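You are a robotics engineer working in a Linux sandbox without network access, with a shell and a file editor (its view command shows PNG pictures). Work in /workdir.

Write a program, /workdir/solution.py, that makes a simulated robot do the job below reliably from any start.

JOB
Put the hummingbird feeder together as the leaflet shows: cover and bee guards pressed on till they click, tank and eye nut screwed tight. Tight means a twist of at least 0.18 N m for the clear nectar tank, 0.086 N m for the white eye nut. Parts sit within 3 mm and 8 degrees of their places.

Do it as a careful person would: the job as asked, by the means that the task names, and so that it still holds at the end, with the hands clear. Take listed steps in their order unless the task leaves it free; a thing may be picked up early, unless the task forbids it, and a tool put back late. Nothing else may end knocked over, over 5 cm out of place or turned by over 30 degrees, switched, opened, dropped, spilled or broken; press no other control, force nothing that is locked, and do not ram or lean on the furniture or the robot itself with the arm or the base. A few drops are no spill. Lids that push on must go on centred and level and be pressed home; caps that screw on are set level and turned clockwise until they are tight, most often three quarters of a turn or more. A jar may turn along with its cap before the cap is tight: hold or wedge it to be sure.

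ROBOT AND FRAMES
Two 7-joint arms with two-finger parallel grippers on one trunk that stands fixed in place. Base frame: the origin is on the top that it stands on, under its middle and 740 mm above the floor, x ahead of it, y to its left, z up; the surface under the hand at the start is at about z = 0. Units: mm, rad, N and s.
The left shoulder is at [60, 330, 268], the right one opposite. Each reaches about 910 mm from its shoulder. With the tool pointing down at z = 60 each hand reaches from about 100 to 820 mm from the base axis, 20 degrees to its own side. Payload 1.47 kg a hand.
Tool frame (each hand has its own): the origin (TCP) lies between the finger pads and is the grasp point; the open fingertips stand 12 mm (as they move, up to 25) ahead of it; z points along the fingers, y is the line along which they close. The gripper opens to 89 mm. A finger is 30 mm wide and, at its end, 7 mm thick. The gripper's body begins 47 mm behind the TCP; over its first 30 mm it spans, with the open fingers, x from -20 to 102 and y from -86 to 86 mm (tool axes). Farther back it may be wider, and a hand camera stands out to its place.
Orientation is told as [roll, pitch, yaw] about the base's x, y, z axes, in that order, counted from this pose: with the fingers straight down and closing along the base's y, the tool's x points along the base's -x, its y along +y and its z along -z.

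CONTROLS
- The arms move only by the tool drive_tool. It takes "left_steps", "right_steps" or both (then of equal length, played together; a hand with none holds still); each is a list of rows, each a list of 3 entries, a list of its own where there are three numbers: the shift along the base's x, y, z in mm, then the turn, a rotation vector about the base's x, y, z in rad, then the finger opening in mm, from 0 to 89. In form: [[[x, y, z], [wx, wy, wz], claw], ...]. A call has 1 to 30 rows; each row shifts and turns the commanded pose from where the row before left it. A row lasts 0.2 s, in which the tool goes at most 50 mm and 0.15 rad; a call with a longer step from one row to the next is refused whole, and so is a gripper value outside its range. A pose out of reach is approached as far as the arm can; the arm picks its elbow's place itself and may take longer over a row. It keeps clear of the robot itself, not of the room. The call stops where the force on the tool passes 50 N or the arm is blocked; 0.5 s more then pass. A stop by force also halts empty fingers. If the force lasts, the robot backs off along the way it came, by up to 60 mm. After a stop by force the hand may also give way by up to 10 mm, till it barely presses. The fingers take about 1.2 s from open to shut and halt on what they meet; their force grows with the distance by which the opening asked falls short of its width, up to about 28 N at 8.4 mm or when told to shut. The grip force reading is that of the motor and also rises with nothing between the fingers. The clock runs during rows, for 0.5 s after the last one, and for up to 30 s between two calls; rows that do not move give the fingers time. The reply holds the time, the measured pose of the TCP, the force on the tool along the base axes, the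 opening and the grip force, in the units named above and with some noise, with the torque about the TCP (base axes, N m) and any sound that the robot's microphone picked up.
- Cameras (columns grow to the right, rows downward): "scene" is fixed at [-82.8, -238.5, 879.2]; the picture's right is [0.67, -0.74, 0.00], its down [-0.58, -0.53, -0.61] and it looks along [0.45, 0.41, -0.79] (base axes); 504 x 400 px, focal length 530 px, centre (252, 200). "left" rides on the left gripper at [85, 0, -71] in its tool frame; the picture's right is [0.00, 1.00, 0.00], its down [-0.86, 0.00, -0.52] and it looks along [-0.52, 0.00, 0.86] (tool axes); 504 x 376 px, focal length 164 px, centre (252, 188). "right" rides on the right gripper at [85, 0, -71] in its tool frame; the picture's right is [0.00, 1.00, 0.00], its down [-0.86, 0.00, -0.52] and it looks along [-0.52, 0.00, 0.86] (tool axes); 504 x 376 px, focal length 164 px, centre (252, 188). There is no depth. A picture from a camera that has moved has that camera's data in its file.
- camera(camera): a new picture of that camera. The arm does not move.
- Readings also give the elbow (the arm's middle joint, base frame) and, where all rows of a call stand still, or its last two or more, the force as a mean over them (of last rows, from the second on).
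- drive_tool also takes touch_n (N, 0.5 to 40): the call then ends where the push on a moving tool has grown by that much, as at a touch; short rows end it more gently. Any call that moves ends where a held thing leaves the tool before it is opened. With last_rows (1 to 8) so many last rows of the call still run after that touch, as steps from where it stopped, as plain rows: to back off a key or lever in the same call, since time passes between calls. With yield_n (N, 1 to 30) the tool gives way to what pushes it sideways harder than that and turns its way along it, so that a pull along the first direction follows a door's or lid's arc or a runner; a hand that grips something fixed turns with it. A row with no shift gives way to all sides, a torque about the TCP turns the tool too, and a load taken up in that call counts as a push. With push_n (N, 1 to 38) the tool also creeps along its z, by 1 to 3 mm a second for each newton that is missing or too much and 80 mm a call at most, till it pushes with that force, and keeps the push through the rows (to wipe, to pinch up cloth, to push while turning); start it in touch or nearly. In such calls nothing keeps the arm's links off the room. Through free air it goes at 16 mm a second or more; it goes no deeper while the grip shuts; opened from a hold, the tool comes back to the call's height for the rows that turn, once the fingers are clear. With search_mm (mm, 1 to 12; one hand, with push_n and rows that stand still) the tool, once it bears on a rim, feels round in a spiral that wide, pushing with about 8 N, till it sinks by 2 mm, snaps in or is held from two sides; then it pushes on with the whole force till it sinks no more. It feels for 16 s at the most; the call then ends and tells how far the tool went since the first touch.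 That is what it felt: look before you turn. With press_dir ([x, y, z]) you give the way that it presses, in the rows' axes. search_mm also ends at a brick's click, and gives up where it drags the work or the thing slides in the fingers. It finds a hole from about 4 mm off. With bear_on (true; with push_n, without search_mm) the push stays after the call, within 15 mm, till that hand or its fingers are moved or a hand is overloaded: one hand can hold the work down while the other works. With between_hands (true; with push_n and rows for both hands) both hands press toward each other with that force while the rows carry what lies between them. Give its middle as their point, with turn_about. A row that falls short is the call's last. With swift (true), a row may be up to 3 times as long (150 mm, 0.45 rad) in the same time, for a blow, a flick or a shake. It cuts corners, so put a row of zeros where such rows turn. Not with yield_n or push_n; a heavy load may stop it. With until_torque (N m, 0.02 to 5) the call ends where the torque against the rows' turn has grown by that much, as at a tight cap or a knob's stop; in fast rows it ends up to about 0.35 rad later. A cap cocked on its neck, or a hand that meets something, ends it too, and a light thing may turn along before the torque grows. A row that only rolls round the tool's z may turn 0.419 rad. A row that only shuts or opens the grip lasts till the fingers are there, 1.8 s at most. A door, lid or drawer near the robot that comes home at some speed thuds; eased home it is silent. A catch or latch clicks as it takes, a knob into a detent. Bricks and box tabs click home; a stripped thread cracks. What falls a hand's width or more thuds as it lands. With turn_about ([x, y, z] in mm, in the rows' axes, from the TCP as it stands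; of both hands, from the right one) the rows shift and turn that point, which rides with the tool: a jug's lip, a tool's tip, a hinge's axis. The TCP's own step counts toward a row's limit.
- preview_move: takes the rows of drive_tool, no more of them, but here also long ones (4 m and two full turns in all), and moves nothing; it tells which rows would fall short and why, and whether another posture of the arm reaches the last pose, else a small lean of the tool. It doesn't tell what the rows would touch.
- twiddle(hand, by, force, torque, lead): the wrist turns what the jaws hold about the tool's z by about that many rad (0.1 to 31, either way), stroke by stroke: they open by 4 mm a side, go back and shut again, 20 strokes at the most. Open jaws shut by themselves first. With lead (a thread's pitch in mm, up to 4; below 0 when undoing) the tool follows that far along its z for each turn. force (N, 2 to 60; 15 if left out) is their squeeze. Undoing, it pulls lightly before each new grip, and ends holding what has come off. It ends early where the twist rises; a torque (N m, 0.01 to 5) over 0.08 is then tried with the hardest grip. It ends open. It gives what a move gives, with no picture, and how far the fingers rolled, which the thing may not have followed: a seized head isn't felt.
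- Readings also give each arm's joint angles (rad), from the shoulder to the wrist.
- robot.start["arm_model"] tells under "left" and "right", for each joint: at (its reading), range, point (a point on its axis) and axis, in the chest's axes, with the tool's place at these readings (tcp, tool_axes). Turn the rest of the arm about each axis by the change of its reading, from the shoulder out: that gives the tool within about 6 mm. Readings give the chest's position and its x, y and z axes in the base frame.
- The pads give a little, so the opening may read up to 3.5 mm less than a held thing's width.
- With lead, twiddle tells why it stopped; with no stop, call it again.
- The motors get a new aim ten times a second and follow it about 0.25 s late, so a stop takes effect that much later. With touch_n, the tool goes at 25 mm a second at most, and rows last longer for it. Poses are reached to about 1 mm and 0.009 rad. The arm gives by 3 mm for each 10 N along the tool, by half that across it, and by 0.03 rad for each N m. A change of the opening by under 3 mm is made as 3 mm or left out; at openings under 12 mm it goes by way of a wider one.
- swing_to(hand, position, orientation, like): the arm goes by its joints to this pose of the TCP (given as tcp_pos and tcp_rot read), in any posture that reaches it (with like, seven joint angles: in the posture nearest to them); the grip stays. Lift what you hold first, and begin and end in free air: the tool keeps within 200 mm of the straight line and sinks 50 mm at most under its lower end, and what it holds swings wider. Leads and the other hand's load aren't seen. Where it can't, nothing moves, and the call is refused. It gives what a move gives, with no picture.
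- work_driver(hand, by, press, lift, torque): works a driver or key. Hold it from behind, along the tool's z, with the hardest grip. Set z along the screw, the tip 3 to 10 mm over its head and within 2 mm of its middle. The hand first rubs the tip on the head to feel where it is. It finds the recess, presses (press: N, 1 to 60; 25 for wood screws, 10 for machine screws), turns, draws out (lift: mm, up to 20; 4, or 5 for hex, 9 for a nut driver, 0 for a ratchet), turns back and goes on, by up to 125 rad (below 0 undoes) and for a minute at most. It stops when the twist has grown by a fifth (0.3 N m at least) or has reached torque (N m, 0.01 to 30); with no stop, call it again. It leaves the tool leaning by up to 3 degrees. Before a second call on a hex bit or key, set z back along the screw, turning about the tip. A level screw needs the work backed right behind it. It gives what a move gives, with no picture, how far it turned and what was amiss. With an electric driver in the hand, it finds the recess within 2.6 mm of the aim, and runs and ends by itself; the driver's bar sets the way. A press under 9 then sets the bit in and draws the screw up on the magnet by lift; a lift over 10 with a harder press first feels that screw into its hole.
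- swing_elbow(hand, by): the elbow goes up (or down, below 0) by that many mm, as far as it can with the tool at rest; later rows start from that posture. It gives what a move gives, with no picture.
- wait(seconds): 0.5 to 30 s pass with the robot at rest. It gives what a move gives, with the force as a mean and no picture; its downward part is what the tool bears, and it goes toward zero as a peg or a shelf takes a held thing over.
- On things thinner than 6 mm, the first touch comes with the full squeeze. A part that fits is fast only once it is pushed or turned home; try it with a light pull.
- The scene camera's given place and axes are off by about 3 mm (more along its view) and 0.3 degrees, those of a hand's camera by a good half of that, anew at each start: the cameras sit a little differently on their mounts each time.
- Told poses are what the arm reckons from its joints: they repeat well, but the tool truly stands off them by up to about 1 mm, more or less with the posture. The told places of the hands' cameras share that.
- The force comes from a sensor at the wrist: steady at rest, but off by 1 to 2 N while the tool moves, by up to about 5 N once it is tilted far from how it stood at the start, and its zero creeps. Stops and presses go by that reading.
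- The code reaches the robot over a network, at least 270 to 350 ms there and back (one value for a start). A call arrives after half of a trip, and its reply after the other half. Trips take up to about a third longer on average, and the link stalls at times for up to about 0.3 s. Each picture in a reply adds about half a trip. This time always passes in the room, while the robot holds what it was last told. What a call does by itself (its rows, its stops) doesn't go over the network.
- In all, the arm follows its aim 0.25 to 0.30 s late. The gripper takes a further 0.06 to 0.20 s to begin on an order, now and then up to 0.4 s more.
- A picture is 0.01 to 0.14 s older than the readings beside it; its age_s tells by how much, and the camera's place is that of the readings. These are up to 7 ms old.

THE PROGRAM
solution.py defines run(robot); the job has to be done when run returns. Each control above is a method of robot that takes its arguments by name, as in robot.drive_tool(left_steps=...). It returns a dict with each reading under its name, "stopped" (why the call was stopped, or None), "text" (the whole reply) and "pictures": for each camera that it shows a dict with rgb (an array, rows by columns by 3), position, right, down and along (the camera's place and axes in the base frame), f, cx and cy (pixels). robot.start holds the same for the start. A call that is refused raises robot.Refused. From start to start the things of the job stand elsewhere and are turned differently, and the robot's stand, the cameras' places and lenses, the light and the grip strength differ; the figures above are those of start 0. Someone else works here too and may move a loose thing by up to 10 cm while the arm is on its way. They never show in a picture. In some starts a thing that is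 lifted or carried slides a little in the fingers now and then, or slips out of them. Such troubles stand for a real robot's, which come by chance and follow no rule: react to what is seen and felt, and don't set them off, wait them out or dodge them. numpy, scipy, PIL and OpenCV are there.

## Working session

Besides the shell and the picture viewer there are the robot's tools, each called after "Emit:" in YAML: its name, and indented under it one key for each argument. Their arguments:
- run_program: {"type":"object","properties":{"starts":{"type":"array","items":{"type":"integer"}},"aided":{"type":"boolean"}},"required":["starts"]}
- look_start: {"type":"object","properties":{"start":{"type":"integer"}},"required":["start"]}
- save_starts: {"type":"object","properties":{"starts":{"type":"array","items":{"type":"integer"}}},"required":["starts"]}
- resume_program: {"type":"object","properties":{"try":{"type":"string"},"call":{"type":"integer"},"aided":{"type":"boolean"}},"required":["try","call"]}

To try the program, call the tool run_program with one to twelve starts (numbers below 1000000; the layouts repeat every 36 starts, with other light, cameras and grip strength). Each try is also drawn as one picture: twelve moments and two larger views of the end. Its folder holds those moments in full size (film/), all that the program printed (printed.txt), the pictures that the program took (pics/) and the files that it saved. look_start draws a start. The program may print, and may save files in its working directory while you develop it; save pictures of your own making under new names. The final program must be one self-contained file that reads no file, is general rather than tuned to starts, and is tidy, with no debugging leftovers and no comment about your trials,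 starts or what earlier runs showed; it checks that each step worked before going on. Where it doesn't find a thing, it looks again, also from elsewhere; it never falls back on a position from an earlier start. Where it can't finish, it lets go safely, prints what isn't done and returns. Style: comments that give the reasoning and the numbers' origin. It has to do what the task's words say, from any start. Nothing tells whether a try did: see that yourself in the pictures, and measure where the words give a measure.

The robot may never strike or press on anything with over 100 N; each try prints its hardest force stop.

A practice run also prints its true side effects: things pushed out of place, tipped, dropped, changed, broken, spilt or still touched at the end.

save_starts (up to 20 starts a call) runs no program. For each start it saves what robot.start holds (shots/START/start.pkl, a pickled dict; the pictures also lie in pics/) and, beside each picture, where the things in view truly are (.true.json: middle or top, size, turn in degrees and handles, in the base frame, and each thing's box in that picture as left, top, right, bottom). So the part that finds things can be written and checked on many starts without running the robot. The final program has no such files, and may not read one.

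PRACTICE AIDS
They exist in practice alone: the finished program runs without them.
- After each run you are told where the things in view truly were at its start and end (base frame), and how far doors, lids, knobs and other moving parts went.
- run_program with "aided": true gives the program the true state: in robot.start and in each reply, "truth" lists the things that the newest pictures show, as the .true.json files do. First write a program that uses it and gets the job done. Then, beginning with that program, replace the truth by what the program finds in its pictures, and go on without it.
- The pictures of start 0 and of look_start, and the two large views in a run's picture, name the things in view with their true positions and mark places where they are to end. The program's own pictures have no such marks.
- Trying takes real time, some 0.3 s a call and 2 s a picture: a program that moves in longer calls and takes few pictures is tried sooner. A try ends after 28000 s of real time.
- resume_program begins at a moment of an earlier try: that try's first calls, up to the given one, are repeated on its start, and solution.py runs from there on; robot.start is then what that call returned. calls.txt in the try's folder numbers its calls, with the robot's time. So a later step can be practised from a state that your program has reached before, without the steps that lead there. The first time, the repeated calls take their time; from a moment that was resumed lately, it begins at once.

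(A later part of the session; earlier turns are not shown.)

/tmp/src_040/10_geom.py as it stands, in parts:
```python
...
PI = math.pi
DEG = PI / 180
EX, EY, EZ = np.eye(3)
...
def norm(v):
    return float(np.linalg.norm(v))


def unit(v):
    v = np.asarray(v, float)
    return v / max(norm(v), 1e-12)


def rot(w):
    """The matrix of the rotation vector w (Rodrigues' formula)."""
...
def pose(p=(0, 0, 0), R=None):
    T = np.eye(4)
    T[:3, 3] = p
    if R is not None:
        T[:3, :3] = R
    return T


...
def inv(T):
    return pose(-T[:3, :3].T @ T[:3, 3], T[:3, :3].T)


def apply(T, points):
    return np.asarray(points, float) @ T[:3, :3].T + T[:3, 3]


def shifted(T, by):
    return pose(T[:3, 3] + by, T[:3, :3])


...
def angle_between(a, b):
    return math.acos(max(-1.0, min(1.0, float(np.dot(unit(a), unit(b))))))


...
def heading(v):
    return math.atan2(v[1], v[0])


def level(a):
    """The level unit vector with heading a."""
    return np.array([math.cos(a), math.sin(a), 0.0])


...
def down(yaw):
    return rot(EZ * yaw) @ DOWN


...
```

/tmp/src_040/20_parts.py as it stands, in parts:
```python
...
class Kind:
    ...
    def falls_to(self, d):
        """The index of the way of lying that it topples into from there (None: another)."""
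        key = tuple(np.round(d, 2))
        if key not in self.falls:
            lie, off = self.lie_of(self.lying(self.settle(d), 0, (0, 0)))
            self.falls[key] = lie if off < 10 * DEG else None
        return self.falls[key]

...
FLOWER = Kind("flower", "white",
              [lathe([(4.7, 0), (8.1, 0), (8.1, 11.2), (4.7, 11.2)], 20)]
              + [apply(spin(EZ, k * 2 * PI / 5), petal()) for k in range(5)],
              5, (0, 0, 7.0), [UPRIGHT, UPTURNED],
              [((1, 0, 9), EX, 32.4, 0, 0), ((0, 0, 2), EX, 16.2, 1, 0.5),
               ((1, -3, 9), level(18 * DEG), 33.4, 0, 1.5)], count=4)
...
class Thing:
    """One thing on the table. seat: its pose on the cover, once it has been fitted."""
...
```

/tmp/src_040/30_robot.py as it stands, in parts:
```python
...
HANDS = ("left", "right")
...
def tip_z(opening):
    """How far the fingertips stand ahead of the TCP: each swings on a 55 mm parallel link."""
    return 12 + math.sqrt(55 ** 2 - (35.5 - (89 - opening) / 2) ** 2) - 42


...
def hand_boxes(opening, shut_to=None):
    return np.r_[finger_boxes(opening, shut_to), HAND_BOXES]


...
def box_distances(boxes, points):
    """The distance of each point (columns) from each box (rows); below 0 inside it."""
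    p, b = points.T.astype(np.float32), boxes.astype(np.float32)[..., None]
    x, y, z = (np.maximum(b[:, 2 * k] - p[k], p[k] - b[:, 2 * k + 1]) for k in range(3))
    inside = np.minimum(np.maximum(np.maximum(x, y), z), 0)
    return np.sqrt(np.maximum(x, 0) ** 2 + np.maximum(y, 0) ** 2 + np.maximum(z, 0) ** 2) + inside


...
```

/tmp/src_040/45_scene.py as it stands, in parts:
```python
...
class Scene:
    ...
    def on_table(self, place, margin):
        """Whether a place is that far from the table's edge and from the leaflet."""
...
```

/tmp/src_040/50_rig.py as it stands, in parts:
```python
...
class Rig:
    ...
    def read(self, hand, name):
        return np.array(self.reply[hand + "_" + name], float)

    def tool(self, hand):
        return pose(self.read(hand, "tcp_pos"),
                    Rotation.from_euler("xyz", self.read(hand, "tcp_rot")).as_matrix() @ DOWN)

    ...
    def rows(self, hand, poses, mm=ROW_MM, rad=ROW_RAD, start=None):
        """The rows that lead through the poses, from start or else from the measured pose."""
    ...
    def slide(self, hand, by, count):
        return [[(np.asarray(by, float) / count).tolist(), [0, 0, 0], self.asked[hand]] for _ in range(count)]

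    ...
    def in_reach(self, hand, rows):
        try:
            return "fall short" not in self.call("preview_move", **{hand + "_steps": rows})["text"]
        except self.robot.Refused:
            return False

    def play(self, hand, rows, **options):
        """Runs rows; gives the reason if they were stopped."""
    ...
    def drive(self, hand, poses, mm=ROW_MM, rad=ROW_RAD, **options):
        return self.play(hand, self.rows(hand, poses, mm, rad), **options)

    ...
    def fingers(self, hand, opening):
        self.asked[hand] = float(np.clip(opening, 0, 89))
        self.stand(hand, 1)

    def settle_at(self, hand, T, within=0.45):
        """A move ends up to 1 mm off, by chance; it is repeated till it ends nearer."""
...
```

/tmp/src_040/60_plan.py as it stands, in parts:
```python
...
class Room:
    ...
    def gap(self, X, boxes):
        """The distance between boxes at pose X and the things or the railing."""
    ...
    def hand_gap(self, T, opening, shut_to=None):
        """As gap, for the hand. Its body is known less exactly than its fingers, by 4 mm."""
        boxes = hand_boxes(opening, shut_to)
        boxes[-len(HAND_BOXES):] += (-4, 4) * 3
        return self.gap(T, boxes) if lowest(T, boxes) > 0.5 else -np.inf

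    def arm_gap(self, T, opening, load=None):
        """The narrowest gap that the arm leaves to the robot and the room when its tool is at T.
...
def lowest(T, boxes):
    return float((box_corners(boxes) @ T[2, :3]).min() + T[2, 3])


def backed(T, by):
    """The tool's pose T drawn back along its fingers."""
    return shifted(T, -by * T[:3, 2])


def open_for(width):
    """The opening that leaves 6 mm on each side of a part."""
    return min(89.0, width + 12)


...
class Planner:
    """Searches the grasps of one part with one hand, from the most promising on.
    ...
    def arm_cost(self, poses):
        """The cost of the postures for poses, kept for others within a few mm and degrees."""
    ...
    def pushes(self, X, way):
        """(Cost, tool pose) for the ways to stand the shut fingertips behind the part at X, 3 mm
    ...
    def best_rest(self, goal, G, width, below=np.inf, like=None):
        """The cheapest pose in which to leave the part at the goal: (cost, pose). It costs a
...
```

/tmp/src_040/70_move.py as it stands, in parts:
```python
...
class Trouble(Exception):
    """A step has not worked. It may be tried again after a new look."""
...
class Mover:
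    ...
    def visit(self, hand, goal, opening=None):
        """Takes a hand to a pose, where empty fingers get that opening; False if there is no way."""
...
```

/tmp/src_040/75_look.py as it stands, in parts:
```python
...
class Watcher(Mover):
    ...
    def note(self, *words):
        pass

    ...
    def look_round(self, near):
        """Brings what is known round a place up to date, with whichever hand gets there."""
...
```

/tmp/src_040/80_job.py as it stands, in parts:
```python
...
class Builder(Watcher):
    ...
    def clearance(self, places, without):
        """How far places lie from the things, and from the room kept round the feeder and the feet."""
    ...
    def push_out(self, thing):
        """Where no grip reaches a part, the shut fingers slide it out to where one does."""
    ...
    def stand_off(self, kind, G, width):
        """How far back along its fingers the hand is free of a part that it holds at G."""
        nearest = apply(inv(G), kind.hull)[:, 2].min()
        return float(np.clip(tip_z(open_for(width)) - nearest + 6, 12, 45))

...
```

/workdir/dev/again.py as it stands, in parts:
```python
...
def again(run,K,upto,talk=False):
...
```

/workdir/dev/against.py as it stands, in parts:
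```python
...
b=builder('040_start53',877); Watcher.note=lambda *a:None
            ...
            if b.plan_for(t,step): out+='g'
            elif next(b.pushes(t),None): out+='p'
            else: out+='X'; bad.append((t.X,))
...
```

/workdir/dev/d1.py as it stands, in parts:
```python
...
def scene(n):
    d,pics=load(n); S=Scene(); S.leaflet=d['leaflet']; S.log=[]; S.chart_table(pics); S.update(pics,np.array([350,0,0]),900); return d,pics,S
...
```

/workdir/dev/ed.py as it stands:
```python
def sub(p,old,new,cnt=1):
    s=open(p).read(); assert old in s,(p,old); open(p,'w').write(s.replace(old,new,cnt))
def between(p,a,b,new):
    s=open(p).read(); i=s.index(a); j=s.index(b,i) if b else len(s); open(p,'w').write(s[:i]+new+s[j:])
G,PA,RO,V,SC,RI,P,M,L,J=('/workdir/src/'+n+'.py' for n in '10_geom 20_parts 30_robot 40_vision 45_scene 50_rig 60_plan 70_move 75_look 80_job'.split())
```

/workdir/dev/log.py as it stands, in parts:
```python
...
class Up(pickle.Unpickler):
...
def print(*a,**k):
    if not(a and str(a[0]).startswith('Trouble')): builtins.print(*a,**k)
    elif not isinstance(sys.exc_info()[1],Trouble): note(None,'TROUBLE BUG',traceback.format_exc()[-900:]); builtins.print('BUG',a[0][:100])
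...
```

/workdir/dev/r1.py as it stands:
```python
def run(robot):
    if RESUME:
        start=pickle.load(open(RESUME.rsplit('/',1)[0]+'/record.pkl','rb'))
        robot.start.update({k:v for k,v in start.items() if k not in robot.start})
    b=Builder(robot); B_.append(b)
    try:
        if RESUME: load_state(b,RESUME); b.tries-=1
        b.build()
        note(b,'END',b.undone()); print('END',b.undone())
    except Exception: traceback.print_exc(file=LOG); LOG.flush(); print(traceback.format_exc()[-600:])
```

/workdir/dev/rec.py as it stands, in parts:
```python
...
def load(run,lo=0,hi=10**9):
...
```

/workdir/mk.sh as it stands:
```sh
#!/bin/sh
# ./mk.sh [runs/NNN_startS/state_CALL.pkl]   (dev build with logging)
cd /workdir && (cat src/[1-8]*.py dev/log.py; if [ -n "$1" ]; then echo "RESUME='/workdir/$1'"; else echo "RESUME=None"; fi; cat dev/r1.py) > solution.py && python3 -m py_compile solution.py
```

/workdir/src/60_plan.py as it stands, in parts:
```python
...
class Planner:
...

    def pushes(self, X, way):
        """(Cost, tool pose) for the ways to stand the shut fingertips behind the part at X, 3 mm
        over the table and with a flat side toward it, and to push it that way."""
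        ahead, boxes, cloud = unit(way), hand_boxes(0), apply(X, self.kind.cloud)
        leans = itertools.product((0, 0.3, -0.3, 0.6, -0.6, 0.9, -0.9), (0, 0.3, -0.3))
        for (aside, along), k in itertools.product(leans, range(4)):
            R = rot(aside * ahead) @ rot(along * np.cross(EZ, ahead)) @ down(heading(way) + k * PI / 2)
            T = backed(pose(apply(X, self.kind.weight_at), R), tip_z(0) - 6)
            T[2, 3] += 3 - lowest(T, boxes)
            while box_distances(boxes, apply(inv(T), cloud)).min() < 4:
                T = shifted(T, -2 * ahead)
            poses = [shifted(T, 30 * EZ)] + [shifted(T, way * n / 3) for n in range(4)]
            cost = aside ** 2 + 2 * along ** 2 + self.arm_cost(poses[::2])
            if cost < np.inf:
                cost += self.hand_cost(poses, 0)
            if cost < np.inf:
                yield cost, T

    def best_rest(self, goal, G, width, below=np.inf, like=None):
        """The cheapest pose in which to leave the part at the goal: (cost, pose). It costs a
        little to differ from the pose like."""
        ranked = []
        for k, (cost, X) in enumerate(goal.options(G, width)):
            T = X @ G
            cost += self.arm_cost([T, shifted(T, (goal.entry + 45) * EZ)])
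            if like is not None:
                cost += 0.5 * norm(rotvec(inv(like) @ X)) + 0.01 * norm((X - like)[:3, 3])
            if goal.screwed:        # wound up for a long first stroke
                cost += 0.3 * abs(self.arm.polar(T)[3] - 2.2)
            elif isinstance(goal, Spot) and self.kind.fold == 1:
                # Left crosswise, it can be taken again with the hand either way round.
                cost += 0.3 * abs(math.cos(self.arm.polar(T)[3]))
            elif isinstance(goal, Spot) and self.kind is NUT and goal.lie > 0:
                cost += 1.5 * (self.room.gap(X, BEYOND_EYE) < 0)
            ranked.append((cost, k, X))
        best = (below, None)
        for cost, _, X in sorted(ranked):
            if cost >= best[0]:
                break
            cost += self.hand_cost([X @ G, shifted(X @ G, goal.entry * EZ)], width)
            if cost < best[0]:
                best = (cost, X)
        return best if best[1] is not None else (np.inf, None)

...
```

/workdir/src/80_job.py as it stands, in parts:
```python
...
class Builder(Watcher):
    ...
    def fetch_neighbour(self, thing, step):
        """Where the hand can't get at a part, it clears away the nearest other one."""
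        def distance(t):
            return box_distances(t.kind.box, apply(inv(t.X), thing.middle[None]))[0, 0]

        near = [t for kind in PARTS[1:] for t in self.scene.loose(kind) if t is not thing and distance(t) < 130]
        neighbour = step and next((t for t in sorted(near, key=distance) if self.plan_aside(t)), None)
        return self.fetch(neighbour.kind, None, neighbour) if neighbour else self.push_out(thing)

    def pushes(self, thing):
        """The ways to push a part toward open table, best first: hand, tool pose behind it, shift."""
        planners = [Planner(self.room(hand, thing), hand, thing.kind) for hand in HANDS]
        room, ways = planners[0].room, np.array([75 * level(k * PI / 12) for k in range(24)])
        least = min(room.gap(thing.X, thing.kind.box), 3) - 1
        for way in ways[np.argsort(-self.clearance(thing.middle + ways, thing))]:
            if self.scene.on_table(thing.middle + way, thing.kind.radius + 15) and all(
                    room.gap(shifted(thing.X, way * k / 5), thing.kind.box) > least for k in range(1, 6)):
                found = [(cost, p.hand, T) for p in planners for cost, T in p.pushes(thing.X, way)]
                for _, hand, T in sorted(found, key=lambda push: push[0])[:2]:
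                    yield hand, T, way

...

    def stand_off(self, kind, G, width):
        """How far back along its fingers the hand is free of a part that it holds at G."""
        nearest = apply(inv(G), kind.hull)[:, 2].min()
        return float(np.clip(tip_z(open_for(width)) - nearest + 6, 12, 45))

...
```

```bash
cd /workdir; python3 - <<'E'
exec(open('dev/ed.py').read())
between(P,'    def pushes(self, X, way):','    def best_rest(','''    def pushes(self, X, way):
        """The ways to stand the shut fingertips behind the part at X, with a flat side toward it:
        (cost, tool pose, opening)."""
        ahead, boxes, cloud = unit(way), hand_boxes(0), apply(X, self.kind.cloud)
        left = np.cross(EZ, ahead)
        for aside, along, k, off in itertools.product((0, 0.3, -0.3, 0.6, -0.6, 0.85, -0.85),
                                                      (0, 0.4, -0.4), range(4), (0, 1, -1)):
            R = rot(aside * ahead) @ rot(along * left) @ down(heading(way) + k * PI / 2)
            T = backed(pose(apply(X, self.kind.weight_at), R), tip_z(0) - 6)
            T[2, 3] += 3 - lowest(T, boxes)
            T = shifted(T, off * (11 if k % 2 else 4) * left)       # they are 30 x 14 mm
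            if self.arm_cost([T]) < np.inf:
                while box_distances(boxes, apply(inv(T), cloud)).min() < 4:
                    T = shifted(T, -2 * ahead)
                yield 1 + aside ** 2 + along ** 2 + 0.3 * abs(off), T, 0.0

    def pinches(self, X, way):
        """As pushes, for the ways to get the part's middle between the pads, however it lies."""
        cloud, middle = apply(X, self.kind.cloud), apply(X, self.kind.weight_at)
        for lean, k, across, depth in itertools.product((0, 0.35, 0.7, 1.0), (0, 1), (0, 11, -11), (9, 3)):
            R = rot(lean * np.cross(EZ, unit(way))) @ down(heading(way) + k * PI)
            T = pose(middle - R @ (across, 0, tip_z(20) - depth), R)
            x, y, z = apply(inv(T), cloud).T
            y = y[(np.abs(x) < 18) & (z < tip_z(20) + 3)]
            opening = open_for(np.ptp(y))
            T = T @ pose((0, (y.min() + y.max()) / 2, tip_z(20) - tip_z(np.ptp(y))))
            T[2, 3] += max(0, 2 - lowest(T, hand_boxes(opening, 0)))
            x, _, z = apply(inv(T), middle)
            if (abs(x) < 13.5 and z < tip_z(np.ptp(y)) - 1.5
                    and box_distances(hand_boxes(opening), apply(inv(T), cloud)).min() > 2):
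                yield lean ** 2 + (x / 15) ** 2 + 0.3 * (depth < 5), T, opening

    def slides(self, X, way):
        """Those pushes and pinches that can take the part along the table by way, best first."""
        for cost, T, opening in sorted([*self.pinches(X, way), *self.pushes(X, way)], key=lambda s: s[0]):
            poses = [shifted(T, way * n / 3) for n in range(4)]
            poses += [backed(T, 30), backed(poses[-1], 30)]
            if (all(self.room.hand_gap(P, opening, opening / 3) > self.least for P in poses)
                    and all(self.room.arm_gap(P, opening) > 3 for P in poses)):
                yield cost, T, opening

''')
between(J,'    def pushes(self, thing):','    def stand_off(','''    def slides(self, thing):
        """The ways to slide a part toward open table, best first: hand, tool pose, opening, shift."""
        planners = [Planner(self.room(hand, thing), hand, thing.kind) for hand in HANDS]
        room, ways = planners[0].room, np.array([level(k * PI / 12) for k in range(24)])
        least = min(room.gap(thing.X, thing.kind.box), 3) - 1
        ways = ways[np.argsort(-self.clearance(thing.middle + 70 * ways, thing))]
        for way in [*(70 * ways), *(25 * ways)]:
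            if self.scene.on_table(thing.middle + way, thing.kind.radius + 15) and all(
                    room.gap(shifted(thing.X, way * k / 5), thing.kind.box) > least for k in range(1, 6)):
                found = [(*s, p.hand) for p in planners for s in itertools.islice(p.slides(thing.X, way), 2)]
                for _, T, opening, hand in sorted(found, key=lambda slide: slide[0])[:2]:
                    yield hand, T, opening, way

    def slide_out(self, thing):
        """Where no grip reaches a part, the fingers pull or push it out to where one does."""
        rig = self.rig
        for hand, T, opening, way in itertools.islice(self.slides(thing), 8):
            rig.fingers(hand, opening)
            if self.visit(hand, backed(T, 30)) and rig.in_reach(hand, rig.rows(hand, [T, shifted(T, way)])):
                rig.settle_at(hand, backed(T, 30))
                if not rig.drive(hand, [T], mm=4, touch_n=4):
                    rig.fingers(hand, 0)
                    rig.drive(hand, [shifted(T, way)], mm=4, touch_n=5)
                    rig.fingers(hand, opening)
                rig.drive(hand, [backed(rig.tool(hand), 30)], mm=10)
                self.note("SLIDE", thing.kind.name, hand, T, opening, way)
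                thing.range = np.inf
                return self.look_round(thing.middle + 0.7 * way)
        raise Trouble(f"there is no way to take the {thing.kind.name}")

''')
sub(J,'self.push_out(thing)','self.slide_out(thing)')
E
cat > dev/cases.py <<'E'
import sys; seed=sys.argv[1]; mode=sys.argv[2]; sys.argv=['x',seed,'0','perch','block']
exec(open('/workdir/dev/against.py').read())
import collections
if mode=='pinch': Planner.pushes=lambda *a:[]
if mode=='push': Planner.pinches=lambda *a:[]
res=collections.defaultdict(str); t0=time.time()
for i,(name,where,ok,th,fi) in enumerate(Up(open(f'/tmp/cases_{seed}.pkl','rb')).load()):
    if ok: res[name,where]+='.'; continue
    things=[]
    for k,X,seat in th: t=Thing(k,X); t.seat=seat; things.append(t)
    b.scene.things=things; b.feeder=things[fi]
    s=next(b.slides(things[-1]),None)
    res[name,where]+='X' if s is None else {(1,1):'N',(1,0):'n',(0,1):'P',(0,0):'p'}[int(s[2]>0),int(norm(s[3])>50)]
for name in ('eye nut','bee guard','perch','flower'): print(f'{mode} {name:10}',*[f'{w}:{res[name,w]}' for w in ('block','bar','feeder','foot','leaflet')])
print(sum(v.count('X') for v in res.values()),round(time.time()-t0),'s')
E
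sed -i 's/next(b.pushes(t),None)/next(b.slides(t),None)/' dev/against.py
(timeout 575 python3 dev/cases.py 1 pinch & timeout 575 python3 dev/cases.py 1 push; wait) 2>&1 | grep -v "0s \[\]"
```

```text
pinch eye nut    block:.N..NN bar:NNN... feeder:XNXNXX foot:XX.XXX leaflet:....NX
pinch bee guard  block:NN.... bar:..n... feeder:XXX.XN foot:XXXXXX leaflet:XXXXXX
pinch perch      block:...... bar:...... feeder:...... foot:XX..NX leaflet:......
pinch flower     block:...... bar:...... feeder:..X..X foot:XXXXXX leaflet:..XN..
38 58 s
push eye nut    block:.P..PP bar:PPP... feeder:XXPPpP foot:Pp.PPP leaflet:....PP
push bee guard  block:PP.... bar:..P... feeder:PXp.XP foot:XXXXXX leaflet:PPPPPP
push perch      block:...... bar:...... feeder:...... foot:PP..PP leaflet:......
push flower     block:...... bar:...... feeder:..p..p foot:PPPPPP leaflet:..PP..
10 505 s
```

```bash
cd /workdir; python3 - <<'E'
exec(open('dev/ed.py').read())
between(P,'    def pushes(self, X, way):','    def pinches(','''    def pushes(self, X, way):
        """The ways to stand the shut fingertips behind the part at X, 2 mm over the table and so
        that they will meet its middle: (cost, tool pose, opening)."""
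        ahead, boxes = unit(way), hand_boxes(0)
        cloud, middle = apply(X, self.kind.cloud), apply(X, self.kind.weight_at)
        left, line = np.cross(EZ, ahead), middle + np.outer(np.arange(-20, 21, 2), ahead)
        for aside, along, k, off in itertools.product((0, 0.3, -0.3, 0.6, -0.6, 0.85, -0.85),
                                                      (0, 0.4, -0.4), range(4), (0, 6, -6, 12, -12)):
            R = rot(aside * ahead) @ rot(along * left) @ down(heading(way) + k * PI / 2)
            T = backed(pose(middle + off * left, R), tip_z(0) - 6)
            T[2, 3] += 2 - lowest(T, boxes)
            if box_distances(boxes, apply(inv(T), line)).min() < 1 and self.arm_cost([T]) < np.inf:
                while box_distances(boxes, apply(inv(T), cloud)).min() < 4:
                    T = shifted(T, -3 * ahead)
                yield 1 + aside ** 2 + along ** 2 + (off / 15) ** 2, T, 0.0

''')
E
(timeout 575 python3 dev/cases.py 2 both & timeout 575 python3 dev/cases.py 2 push; wait) 2>&1 | grep -v "0s \[\]"
```

```text
both eye nut    block:P..N.N bar:NN...P feeder:PXPP.P foot:PPPPPP leaflet:.P..P.
both bee guard  block:....N. bar:....N. feeder:.X.XXX foot:XXXXXX leaflet:XXXXPX
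both perch      block:...... bar:...... feeder:..NpN. foot:P.NPPN leaflet:......
both flower     block:...... bar:...... feeder:p....X foot:PPPPPP leaflet:...P..
17 531 s
push eye nut    block:P..P.P bar:PP...P feeder:PXPP.P foot:PPPPPP leaflet:.P..P.
push bee guard  block:....P. bar:....P. feeder:.X.XXX foot:XXXXXX leaflet:XXXXPX
push perch      block:...... bar:...... feeder:..PpP. foot:P.PPPP leaflet:......
push flower     block:...... bar:...... feeder:p....X foot:PPPPPP leaflet:...P..
17 559 s
```

```bash
cd /workdir; python3 - <<'E'
exec(open('dev/ed.py').read())
between(P,'    def pushes(self, X, way):','    def best_rest(','''    def pushes(self, X, way):
        """(Cost, tool pose) for the ways to push the part at X that way with the shut fingertips,
        best first. They stand behind it, 2 mm over the table, so that they will meet its middle."""
        ahead, boxes = unit(way), hand_boxes(0)
        cloud, middle = apply(X, self.kind.cloud), apply(X, self.kind.weight_at)
        left, line = np.cross(EZ, ahead), middle + np.outer(np.arange(-20, 21, 2), ahead)
        stances = itertools.product((0, 0.3, -0.3, 0.6, -0.6, 0.85, -0.85), (0, 0.4, -0.4),
                                    (0, 6, -6, 12, -12), range(4))
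        for cost, aside, along, off, k in sorted((a * a + b * b + (c / 15) ** 2, a, b, c, k)
                                                 for a, b, c, k in stances):
            R = rot(aside * ahead) @ rot(along * left) @ down(heading(way) + k * PI / 2)
            T = backed(pose(middle + off * left, R), tip_z(0) - 6)
            T[2, 3] += 2 - lowest(T, boxes)
            if box_distances(boxes, apply(inv(T), line)).min() > 1 or self.arm_cost([T]) > 1:
                continue
            while box_distances(boxes, apply(inv(T), cloud)).min() < 4:
                T = shifted(T, -3 * ahead)
            poses = [shifted(T, way * n / 3) for n in range(4)]
            poses += [backed(T, 30), backed(poses[-1], 30)]
            if (all(self.room.hand_gap(P, 0) > self.least for P in poses)
                    and all(self.room.arm_gap(P, 0) > 3 for P in poses)):
                yield cost, T

''')
between(J,'    def slides(self, thing):','    def stand_off(','''    def pushes(self, thing):
        """The ways to push a part toward open table, best first: hand, tool pose behind it, shift."""
        planners = [Planner(self.room(hand, thing), hand, thing.kind) for hand in HANDS]
        room, ways = planners[0].room, np.array([level(k * PI / 12) for k in range(24)])
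        least = min(room.gap(thing.X, thing.kind.box), 3) - 1
        ways = ways[np.argsort(-self.clearance(thing.middle + 70 * ways, thing))]
        for way in [*(70 * ways), *(25 * ways)]:
            if self.scene.on_table(thing.middle + way, thing.kind.radius + 15) and all(
                    room.gap(shifted(thing.X, way * k / 5), thing.kind.box) > least for k in range(1, 6)):
                found = [(cost, p.hand, T) for p in planners
                         for cost, T in itertools.islice(p.pushes(thing.X, way), 2)]
                for _, hand, T in sorted(found, key=lambda push: push[0])[:2]:
                    yield hand, T, way

    def push_out(self, thing):
        """Where no grip reaches a part, the shut fingers slide it out to where one does."""
        rig = self.rig
        for hand, T, way in itertools.islice(self.pushes(thing), 8):
            rig.fingers(hand, 0)
            if self.visit(hand, backed(T, 30)) and rig.in_reach(hand, rig.rows(hand, [T, shifted(T, way)])):
                rig.settle_at(hand, backed(T, 30))
                if not rig.drive(hand, [T], mm=4, touch_n=4):
                    rig.drive(hand, [shifted(T, way)], mm=4, touch_n=5)
                    rig.play(hand, rig.slide(hand, -5 * unit(way), 1))
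                rig.drive(hand, [backed(rig.tool(hand), 30)], mm=10)
                self.note("PUSH", thing.kind.name, hand, T, way)
                thing.range = np.inf
                return self.look_round(thing.middle + 0.7 * way)
        raise Trouble(f"there is no way to take the {thing.kind.name}")

''')
sub(J,'self.slide_out(thing)','self.push_out(thing)')
E
sed -i 's/b.slides(/b.pushes(/' dev/against.py dev/cases.py; sed -i "s/{(1,1):'N',(1,0):'n',(0,1):'P',(0,0):'p'}\[int(s\[2\]>0),int(norm(s\[3\])>50)\]/'pP'[int(norm(s[2])>50)]/; /^if mode==/d" dev/cases.py
./mk.sh runs/040_start53/state_871.pkl; grep -n "def fetch_neighbour" -A10 src/80_job.py | tail -4
```

```text
222-        return self.fetch(neighbour.kind, None, neighbour) if neighbour else self.push_out(thing)
223-
224-    def pushes(self, thing):
225-        """The ways to push a part toward open table, best first: hand, tool pose behind it, shift."""
```

Emit:
resume_program:
  try: "040_start53"
  call: 871

```text
start 53: the program ran to its end; ended at 1938 s after 228 calls; force stops 0; side effects: none; picture: runs/041_start53/film.png
truly, at the start (base frame, mm): feeder basin middle [385.0, -65.0, 12.0], turned -100.0 degrees; green perch middle [387.0, -421.0, 8.0], turned 51.0 degrees; white feeder flower middle [469.0, -347.0, 6.0], turned 101.0 degrees; green perch middle [380.0, -536.0, 8.0], turned -166.0 degrees; white feeder flower middle [505.0, -582.0, 6.0], turned 171.0 degrees; green perch middle [408.0, -200.0, 8.0], turned -179.0 degrees; white feeder flower middle [513.0, -171.0, 6.0], turned 11.0 degrees; green perch middle [229.0, -540.0, 10.0], turned 58.0 degrees; white feeder flower middle [532.0, -515.0, 6.0], turned 115.0 degrees; red rain hat middle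 [607.0, 31.0, 15.0], turned 51.0 degrees; green ant moat middle [321.0, 145.0, 11.0], turned -118.0 degrees; feeder cover middle [190.0, -18.0, 16.0], turned -107.0 degrees; yellow bee guard middle [457.0, -479.0, 8.0], turned -72.0 degrees; yellow bee guard middle [530.0, -368.0, 8.0], turned -90.0 degrees; yellow bee guard middle [149.0, -379.0, 8.0], turned -133.0 degrees; yellow bee guard middle [515.0, -334.0, 8.0], turned -160.0 degrees
truly, at the end (base frame, mm): feeder basin middle [394.0, -69.0, 12.0], turned -139.0 degrees; green perch middle [483.0, -75.0, 29.0], turned -4.0 degrees; white feeder flower middle [348.0, -65.0, 34.0], turned 104.0 degrees; white feeder flower middle [390.0, -114.0, 34.0], turned 122.0 degrees; green perch middle [304.0, -63.0, 29.0], turned 176.0 degrees; white feeder flower middle [439.0, -71.0, 34.0], turned 69.0 degrees; green perch middle [388.0, -159.0, 29.0], turned -94.0 degrees; red rain hat middle [394.0, -69.0, 151.0], turned 17.0 degrees; green ant moat middle [393.0, -69.0, 177.0], turned -153.0 degrees; feeder cover middle [394.0, -69.0, 32.0], turned -94.0 degrees; yellow bee guard middle [390.0, -115.0, 47.0], turned -167.0 degrees; yellow bee guard middle [348.0, -66.0, 47.0], turned -32.0 degrees; clear nectar tank middle [394.0, -69.0, 114.0], turned 29.0 degrees; white eye nut middle [394.0, -69.0, 209.0], turned 57.0 degrees; perch rack middle [288.0, -452.0, 10.0], turned -91.0 degrees
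END []
```

```bash
cd /workdir; grep -v "twist\|tighten" runs/041_start53/notes.txt | cut -c1-190 | head -40; grep -c . runs/040_start48/notes.txt; tail -5 runs/040_start48/notes.txt | cut -c1-200; grep "flo" runs/040_start70/notes.txt | sed -n 12,50p | cut -c1-170
```

```text
#0 1209s ===== eye nut try 4
#0 1212s plan eye nut [464.8 206.7  14.1] yaw -19.2 tilt 103.1 None
#6 1227s plan eye nut [465.4 206.6  14.1] yaw -18.8 tilt 103.1 None
#18 1267s PUSH eye nut left [465.4 180.3  26. ] yaw -120.0 tilt 145.6 [35.   60.62  0.  ]
#24 1279s ===== eye nut try 5
#24 1282s plan eye nut [486.  256.3  13.5] yaw 36.6 tilt 100.1 None
#30 1297s plan eye nut [486.2 257.   13.6] yaw 36.9 tilt 100.6 None
#38 1312s PUSH eye nut left [481.7 228.4  26. ] yaw -105.0 tilt 145.6 [18.12 67.61  0.  ]
#43 1319s ===== eye nut try 6
#43 1322s plan eye nut [497.3 322.1  14.1] yaw 109.0 tilt 102.9 right Spot cost 4.58 w 29.4 lean 35>58 to [537. 121.   2.]
#53 1345s inspect eye nut True [498.2 322.8  14.2] yaw 108.5 tilt 103.6 (0.7, 0.88, 2) 19
#53 1347s plan eye nut [498.2 322.8  14.2] yaw 108.5 tilt 103.6 right Spot cost 5.00 w 29.4 lean 29>58 to [534. 122.   3.]
#68 1380s held eye nut [ 0.61  0.2  -0.31] [ 1.03  0.72 -1.06] moved 0.60 found 0.73 0.74
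#73 1389s ===== eye nut try 7
#73 1389s plan eye nut [533.5 121.8   2.7] yaw 75.1 tilt 17.1 left Seat cost 0.88 w 8.2 lean 17>0 to [393. -68. 188.]
#82 1404s inspect eye nut True [531.9 121.3   0. ] yaw 77.4 tilt 0.1 (0.69, 0.97, 2) 19
#82 1404s plan eye nut [531.9 121.3   0. ] yaw 77.4 tilt 0.1 left Seat cost 0.56 w 8.2 lean 0>0 to [393. -68. 188.]
#100 1440s held eye nut [-1.2   0.12  0.68] [0.01 0.87 0.74] moved 0.59 found 1.00 0.85
#100 1440s feeder rain hat [393.  -68.2  16. ] yaw -78.9 tilt 0.0 0.89 turn 0.00 0.89 [393.  -68.2  16. ] yaw -78.9 tilt 0.0
#103 1456s touch eye nut [0.05 0.22 7.01]
#107 1509s pull 2.80
#225 2186s feeder rain hat [392.2 -67.6  16. ] yaw -78.9 tilt 0.0 0.87 turn -15.00 0.87 [392.3 -67.6  16. ] yaw -93.9 tilt 0.0
#225 2186s seated eye nut [ 1.2  -0.34 -0.93] 6.98 0.62 0.31
#228 2191s END []
245
#977 2060s tighten 0.10 12.90 [ 0.2 -0.6 -0.4] [ 2.4 -0.2 12.2]
#979 2067s tighten 0.14 13.93 [ 0.4 -0.2 -0.6] [ 0.9 -1.9 14.2]
#986 2079s feeder rain hat [ 430.3 -211.    16. ] yaw -140.1 tilt 0.0 0.83 turn -27.00 0.83 [ 430.5 -210.8   16. ] yaw -167.1 tilt 0.0
#986 2079s seated eye nut [ 0.42 -0.73 -1.06] 13.15 0.75 0.43
#988 2081s END []
#258 389s plan flower [ 435.9 -203.2    0. ] yaw 51.5 tilt 0.1 right Seat cost 0.62 w 32.4 lean 0>0 to [371. -40.  28.]
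#271 404s held flower [-1.51 -0.27  1.3 ] [ 0.18 -1.58 -0.28] moved 0.45 found 0.71 0.71
#274 413s touch flower [0.5  0.6  0.21]
#281 419s seated flower [-0.07 -0.6   0.1 ] 1.71 0.87 0.79
#281 419s ===== flower try 1
#281 420s plan flower [ 409.2 -518.9    0. ] yaw 46.9 tilt 0.1 right Seat cost 0.63 w 32.4 lean 0>0 to [ 377. -104.   28.]
#286 426s inspect flower False [ 409.2 -518.9    0. ] yaw 46.9 tilt 0.1 (0.81, 0.89, 3) 19
#286 427s plan flower [  89.6 -447.4    0. ] yaw 26.1 tilt 0.1 right Spot cost 2.43 w 32.4 lean 30>30 to [260. 100.   0.]
#292 433s inspect flower True [  90.  -446.8    0.1] yaw 24.5 tilt 0.7 (0.72, 0.78, 2) 19
#292 434s plan flower [  90.  -446.8    0.1] yaw 24.5 tilt 0.7 right Spot cost 2.40 w 32.4 lean 31>30 to [260. 100.   0.]
#301 444s TROUBLE the flower has slipped out
#306 451s ===== flower try 2
#306 454s plan flower [ 426.4 -281.2   11.3] yaw 68.4 tilt 179.3 right Spot cost 10.09 w 16.2 lean 37>58 to [455.  61.  26.]
#312 464s inspect flower True [ 426.6 -281.8   11.2] yaw 69.6 tilt 179.8 (0.6, 0.87, 2) 19
#312 465s plan flower [ 426.6 -281.8   11.2] yaw 69.6 tilt 179.8 right Spot cost 10.10 w 16.2 lean 37>58 to [455.  61.  26.]
#325 481s held flower [0.56 0.52 1.16] [-0.51  8.44  1.54] moved 2.08 found 0.61 0.62
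#334 492s ===== flower try 3
#334 505s plan flower [454.9  62.   25.6] yaw 75.0 tilt 84.0 right Spot cost 3.44 w 32.4 lean 32>5 to [463.  63.   7.]
#339 517s inspect flower True [478.3  43.3  11.3] yaw 18.6 tilt 179.2 (0.69, 0.93, 2) 19
#339 519s plan flower [478.3  43.3  11.3] yaw 18.6 tilt 179.2 right Spot cost 10.12 w 16.2 lean 37>58 to [455.  61.  26.]
#346 531s inspect flower True [477.3  44.   11.3] yaw 18.1 tilt 179.6 (0.65, 0.83, 2) 19
#346 532s plan flower [477.3  44.   11.3] yaw 18.1 tilt 179.6 right Spot cost 10.13 w 16.2 lean 38>58 to [455.  61.  26.]
#361 557s held flower [ 4.02  0.78 -2.06] [ 0.13 11.27  0.65] moved 3.32 found 0.37 0.68
#369 571s ===== flower try 4
#369 582s plan flower [455.2  62.1  26.5] yaw 74.8 tilt 85.1 right Spot cost 3.47 w 32.4 lean 25>38 to [261. 102.   3.]
#375 597s inspect flower True [472.5  63.2  11.3] yaw 30.7 tilt 179.5 (0.76, 0.95, 2) 19
#375 598s plan flower [472.5  63.2  11.3] yaw 30.7 tilt 179.5 right Spot cost 10.16 w 16.2 lean 38>58 to [455.  61.  26.]
#395 629s held flower [0.94 0.54 0.66] [0.22 8.03 0.68] moved 2.05 found 0.54 0.61
#402 643s ===== flower try 5
#402 655s plan flower [454.9  61.6  27.1] yaw 75.1 tilt 84.8 right Spot cost 3.46 w 32.4 lean 5>58 to [262. 178.   5.]
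#407 669s inspect flower True [481.4  48.1  11.3] yaw 9.8 tilt 179.4 (0.7, 0.95, 2) 19
#407 671s plan flower [481.4  48.1  11.3] yaw 9.8 tilt 179.4 right Spot cost 10.11 w 16.2 lean 37>58 to [455.  61.  26.]
#412 678s inspect flower True [481.1  47.9  11.3] yaw 9.7 tilt 179.6 (0.64, 0.88, 2) 19
#412 679s plan flower [481.1  47.9  11.3] yaw 9.7 tilt 179.6 right Spot cost 10.12 w 16.2 lean 38>58 to [455.  61.  26.]
#431 704s held flower [1.1  0.43 0.83] [0.3  9.85 1.62] moved 2.37 found 0.65 0.65
#439 718s ===== flower try 6
#439 734s plan flower [454.5  61.4  25.7] yaw 74.9 tilt 84.4 right Spot cost 3.46 w 32.4 lean 24>38 to [261. 102.   3.]
#445 748s inspect flower True [470.2  74.3   0. ] yaw 48.0 tilt 0.2 (0.84, 0.95, 2) 19
#445 748s plan flower [470.2  74.3   0. ] yaw 48.0 tilt 0.2 right Seat cost 0.63 w 32.4 lean 0>0 to [ 377. -104.   28.]
```

```bash
cd /workdir; sed -n 136,146p src/20_parts.py; cat > /tmp/tf.py <<'E'
exec(open('/workdir/dev/again.py').read())
print([(t,FLOWER.falls_to(np.array([math.sin(t*DEG)*math.cos(a),math.sin(t*DEG)*math.sin(a),-math.cos(t*DEG)]))) for a in (0,PI/5) for t in range(40,130,6)])
print([angle_between(d,-EZ)/DEG for d in FLOWER.lies])
E
python3 /tmp/tf.py; grep -h "plan flower" runs/0[234]*/notes.txt | grep -v "tilt [0-9]\.[0-9] " | cut -c1-150 | head -30
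```

```text
             [((0, 0, 7.5), EY, 13.0, 3, 0), ((0, 0, 10), EX, 13.0, 2, 0.6),
              ((33, 14, 2.4), EX, 5.2, 0, 1.0), ((33, -14, 2.4), EX, 5.2, 0, 1.0)],
             count=4, creases=False)
# Five petals: one pad bears on a petal's tip, the other on the two petals opposite.
FLOWER = Kind("flower", "white",
              [lathe([(4.7, 0), (8.1, 0), (8.1, 11.2), (4.7, 11.2)], 20)]
              + [apply(spin(EZ, k * 2 * PI / 5), petal()) for k in range(5)],
              5, (0, 0, 7.0), [UPRIGHT, UPTURNED],
              [((1, 0, 9), EX, 32.4, 0, 0), ((0, 0, 2), EX, 16.2, 1, 0.5),
               ((1, -3, 9), level(18 * DEG), 33.4, 0, 1.5)], count=4)
GUARD = Kind("bee guard", "yellow",
[(40, 0), (46, 0), (52, 0), (58, 0), (64, 0), (70, 0), (76, 0), (82, 0), (88, 0), (94, 0), (100, 0), (106, 1), (112, 1), (118, 1), (124, 1), (40, 0), (46, 0), (52, 0), (58, 0), (64, 0), (70, 0), (76, 0), (82, 0), (88, 0), (94, 0), (100, 0), (106, 1), (112, 1), (118, 1), (124, 1)]
[0.0, 180.0]
#467 550s plan flower [468.7 -69.5  11.9] yaw 19.1 tilt 179.6 left Spot cost 1.12 w 16.2 lean 0>0 to [160. 780.  11.]
#255 321s plan flower [218.8 112.3  14.7] yaw 6.8 tilt 179.8 right Spot cost 1.12 w 16.2 lean 0>0 to [ 460. -120.   11.]
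#339 404s plan flower [ 417.9 -497.7   15.2] yaw -6.2 tilt 179.7 right Spot cost 1.13 w 16.2 lean 0>0 to [320.  80.  11.]
#354 420s plan flower [ 417.9 -497.7   15.2] yaw -6.2 tilt 179.7 right Spot cost 1.13 w 16.2 lean 0>0 to [380.  40.  11.]
#405 538s plan flower [ 544.1 -515.    11.3] yaw 41.8 tilt 179.4 right Spot cost 4.77 w 16.2 lean 1>0 to [260.  80.  11.]
#306 454s plan flower [ 426.4 -281.2   11.3] yaw 68.4 tilt 179.3 right Spot cost 10.09 w 16.2 lean 37>58 to [455.  61.  26.]
#312 465s plan flower [ 426.6 -281.8   11.2] yaw 69.6 tilt 179.8 right Spot cost 10.10 w 16.2 lean 37>58 to [455.  61.  26.]
#334 505s plan flower [454.9  62.   25.6] yaw 75.0 tilt 84.0 right Spot cost 3.44 w 32.4 lean 32>5 to [463.  63.   7.]
#339 519s plan flower [478.3  43.3  11.3] yaw 18.6 tilt 179.2 right Spot cost 10.12 w 16.2 lean 37>58 to [455.  61.  26.]
#346 532s plan flower [477.3  44.   11.3] yaw 18.1 tilt 179.6 right Spot cost 10.13 w 16.2 lean 38>58 to [455.  61.  26.]
#369 582s plan flower [455.2  62.1  26.5] yaw 74.8 tilt 85.1 right Spot cost 3.47 w 32.4 lean 25>38 to [261. 102.   3.]
#375 598s plan flower [472.5  63.2  11.3] yaw 30.7 tilt 179.5 right Spot cost 10.16 w 16.2 lean 38>58 to [455.  61.  26.]
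#402 655s plan flower [454.9  61.6  27.1] yaw 75.1 tilt 84.8 right Spot cost 3.46 w 32.4 lean 5>58 to [262. 178.   5.]
#407 671s plan flower [481.4  48.1  11.3] yaw 9.8 tilt 179.4 right Spot cost 10.11 w 16.2 lean 37>58 to [455.  61.  26.]
#412 679s plan flower [481.1  47.9  11.3] yaw 9.7 tilt 179.6 right Spot cost 10.12 w 16.2 lean 38>58 to [455.  61.  26.]
#439 734s plan flower [454.5  61.4  25.7] yaw 74.9 tilt 84.4 right Spot cost 3.46 w 32.4 lean 24>38 to [261. 102.   3.]
```

```bash
cd /workdir; ./mk.sh; rm -rf /tmp/src_042; cp -r src /tmp/src_042; df -h /workdir | tail -1
```

```text
/dev/vda        252G  7.9G   74G  10% /
```

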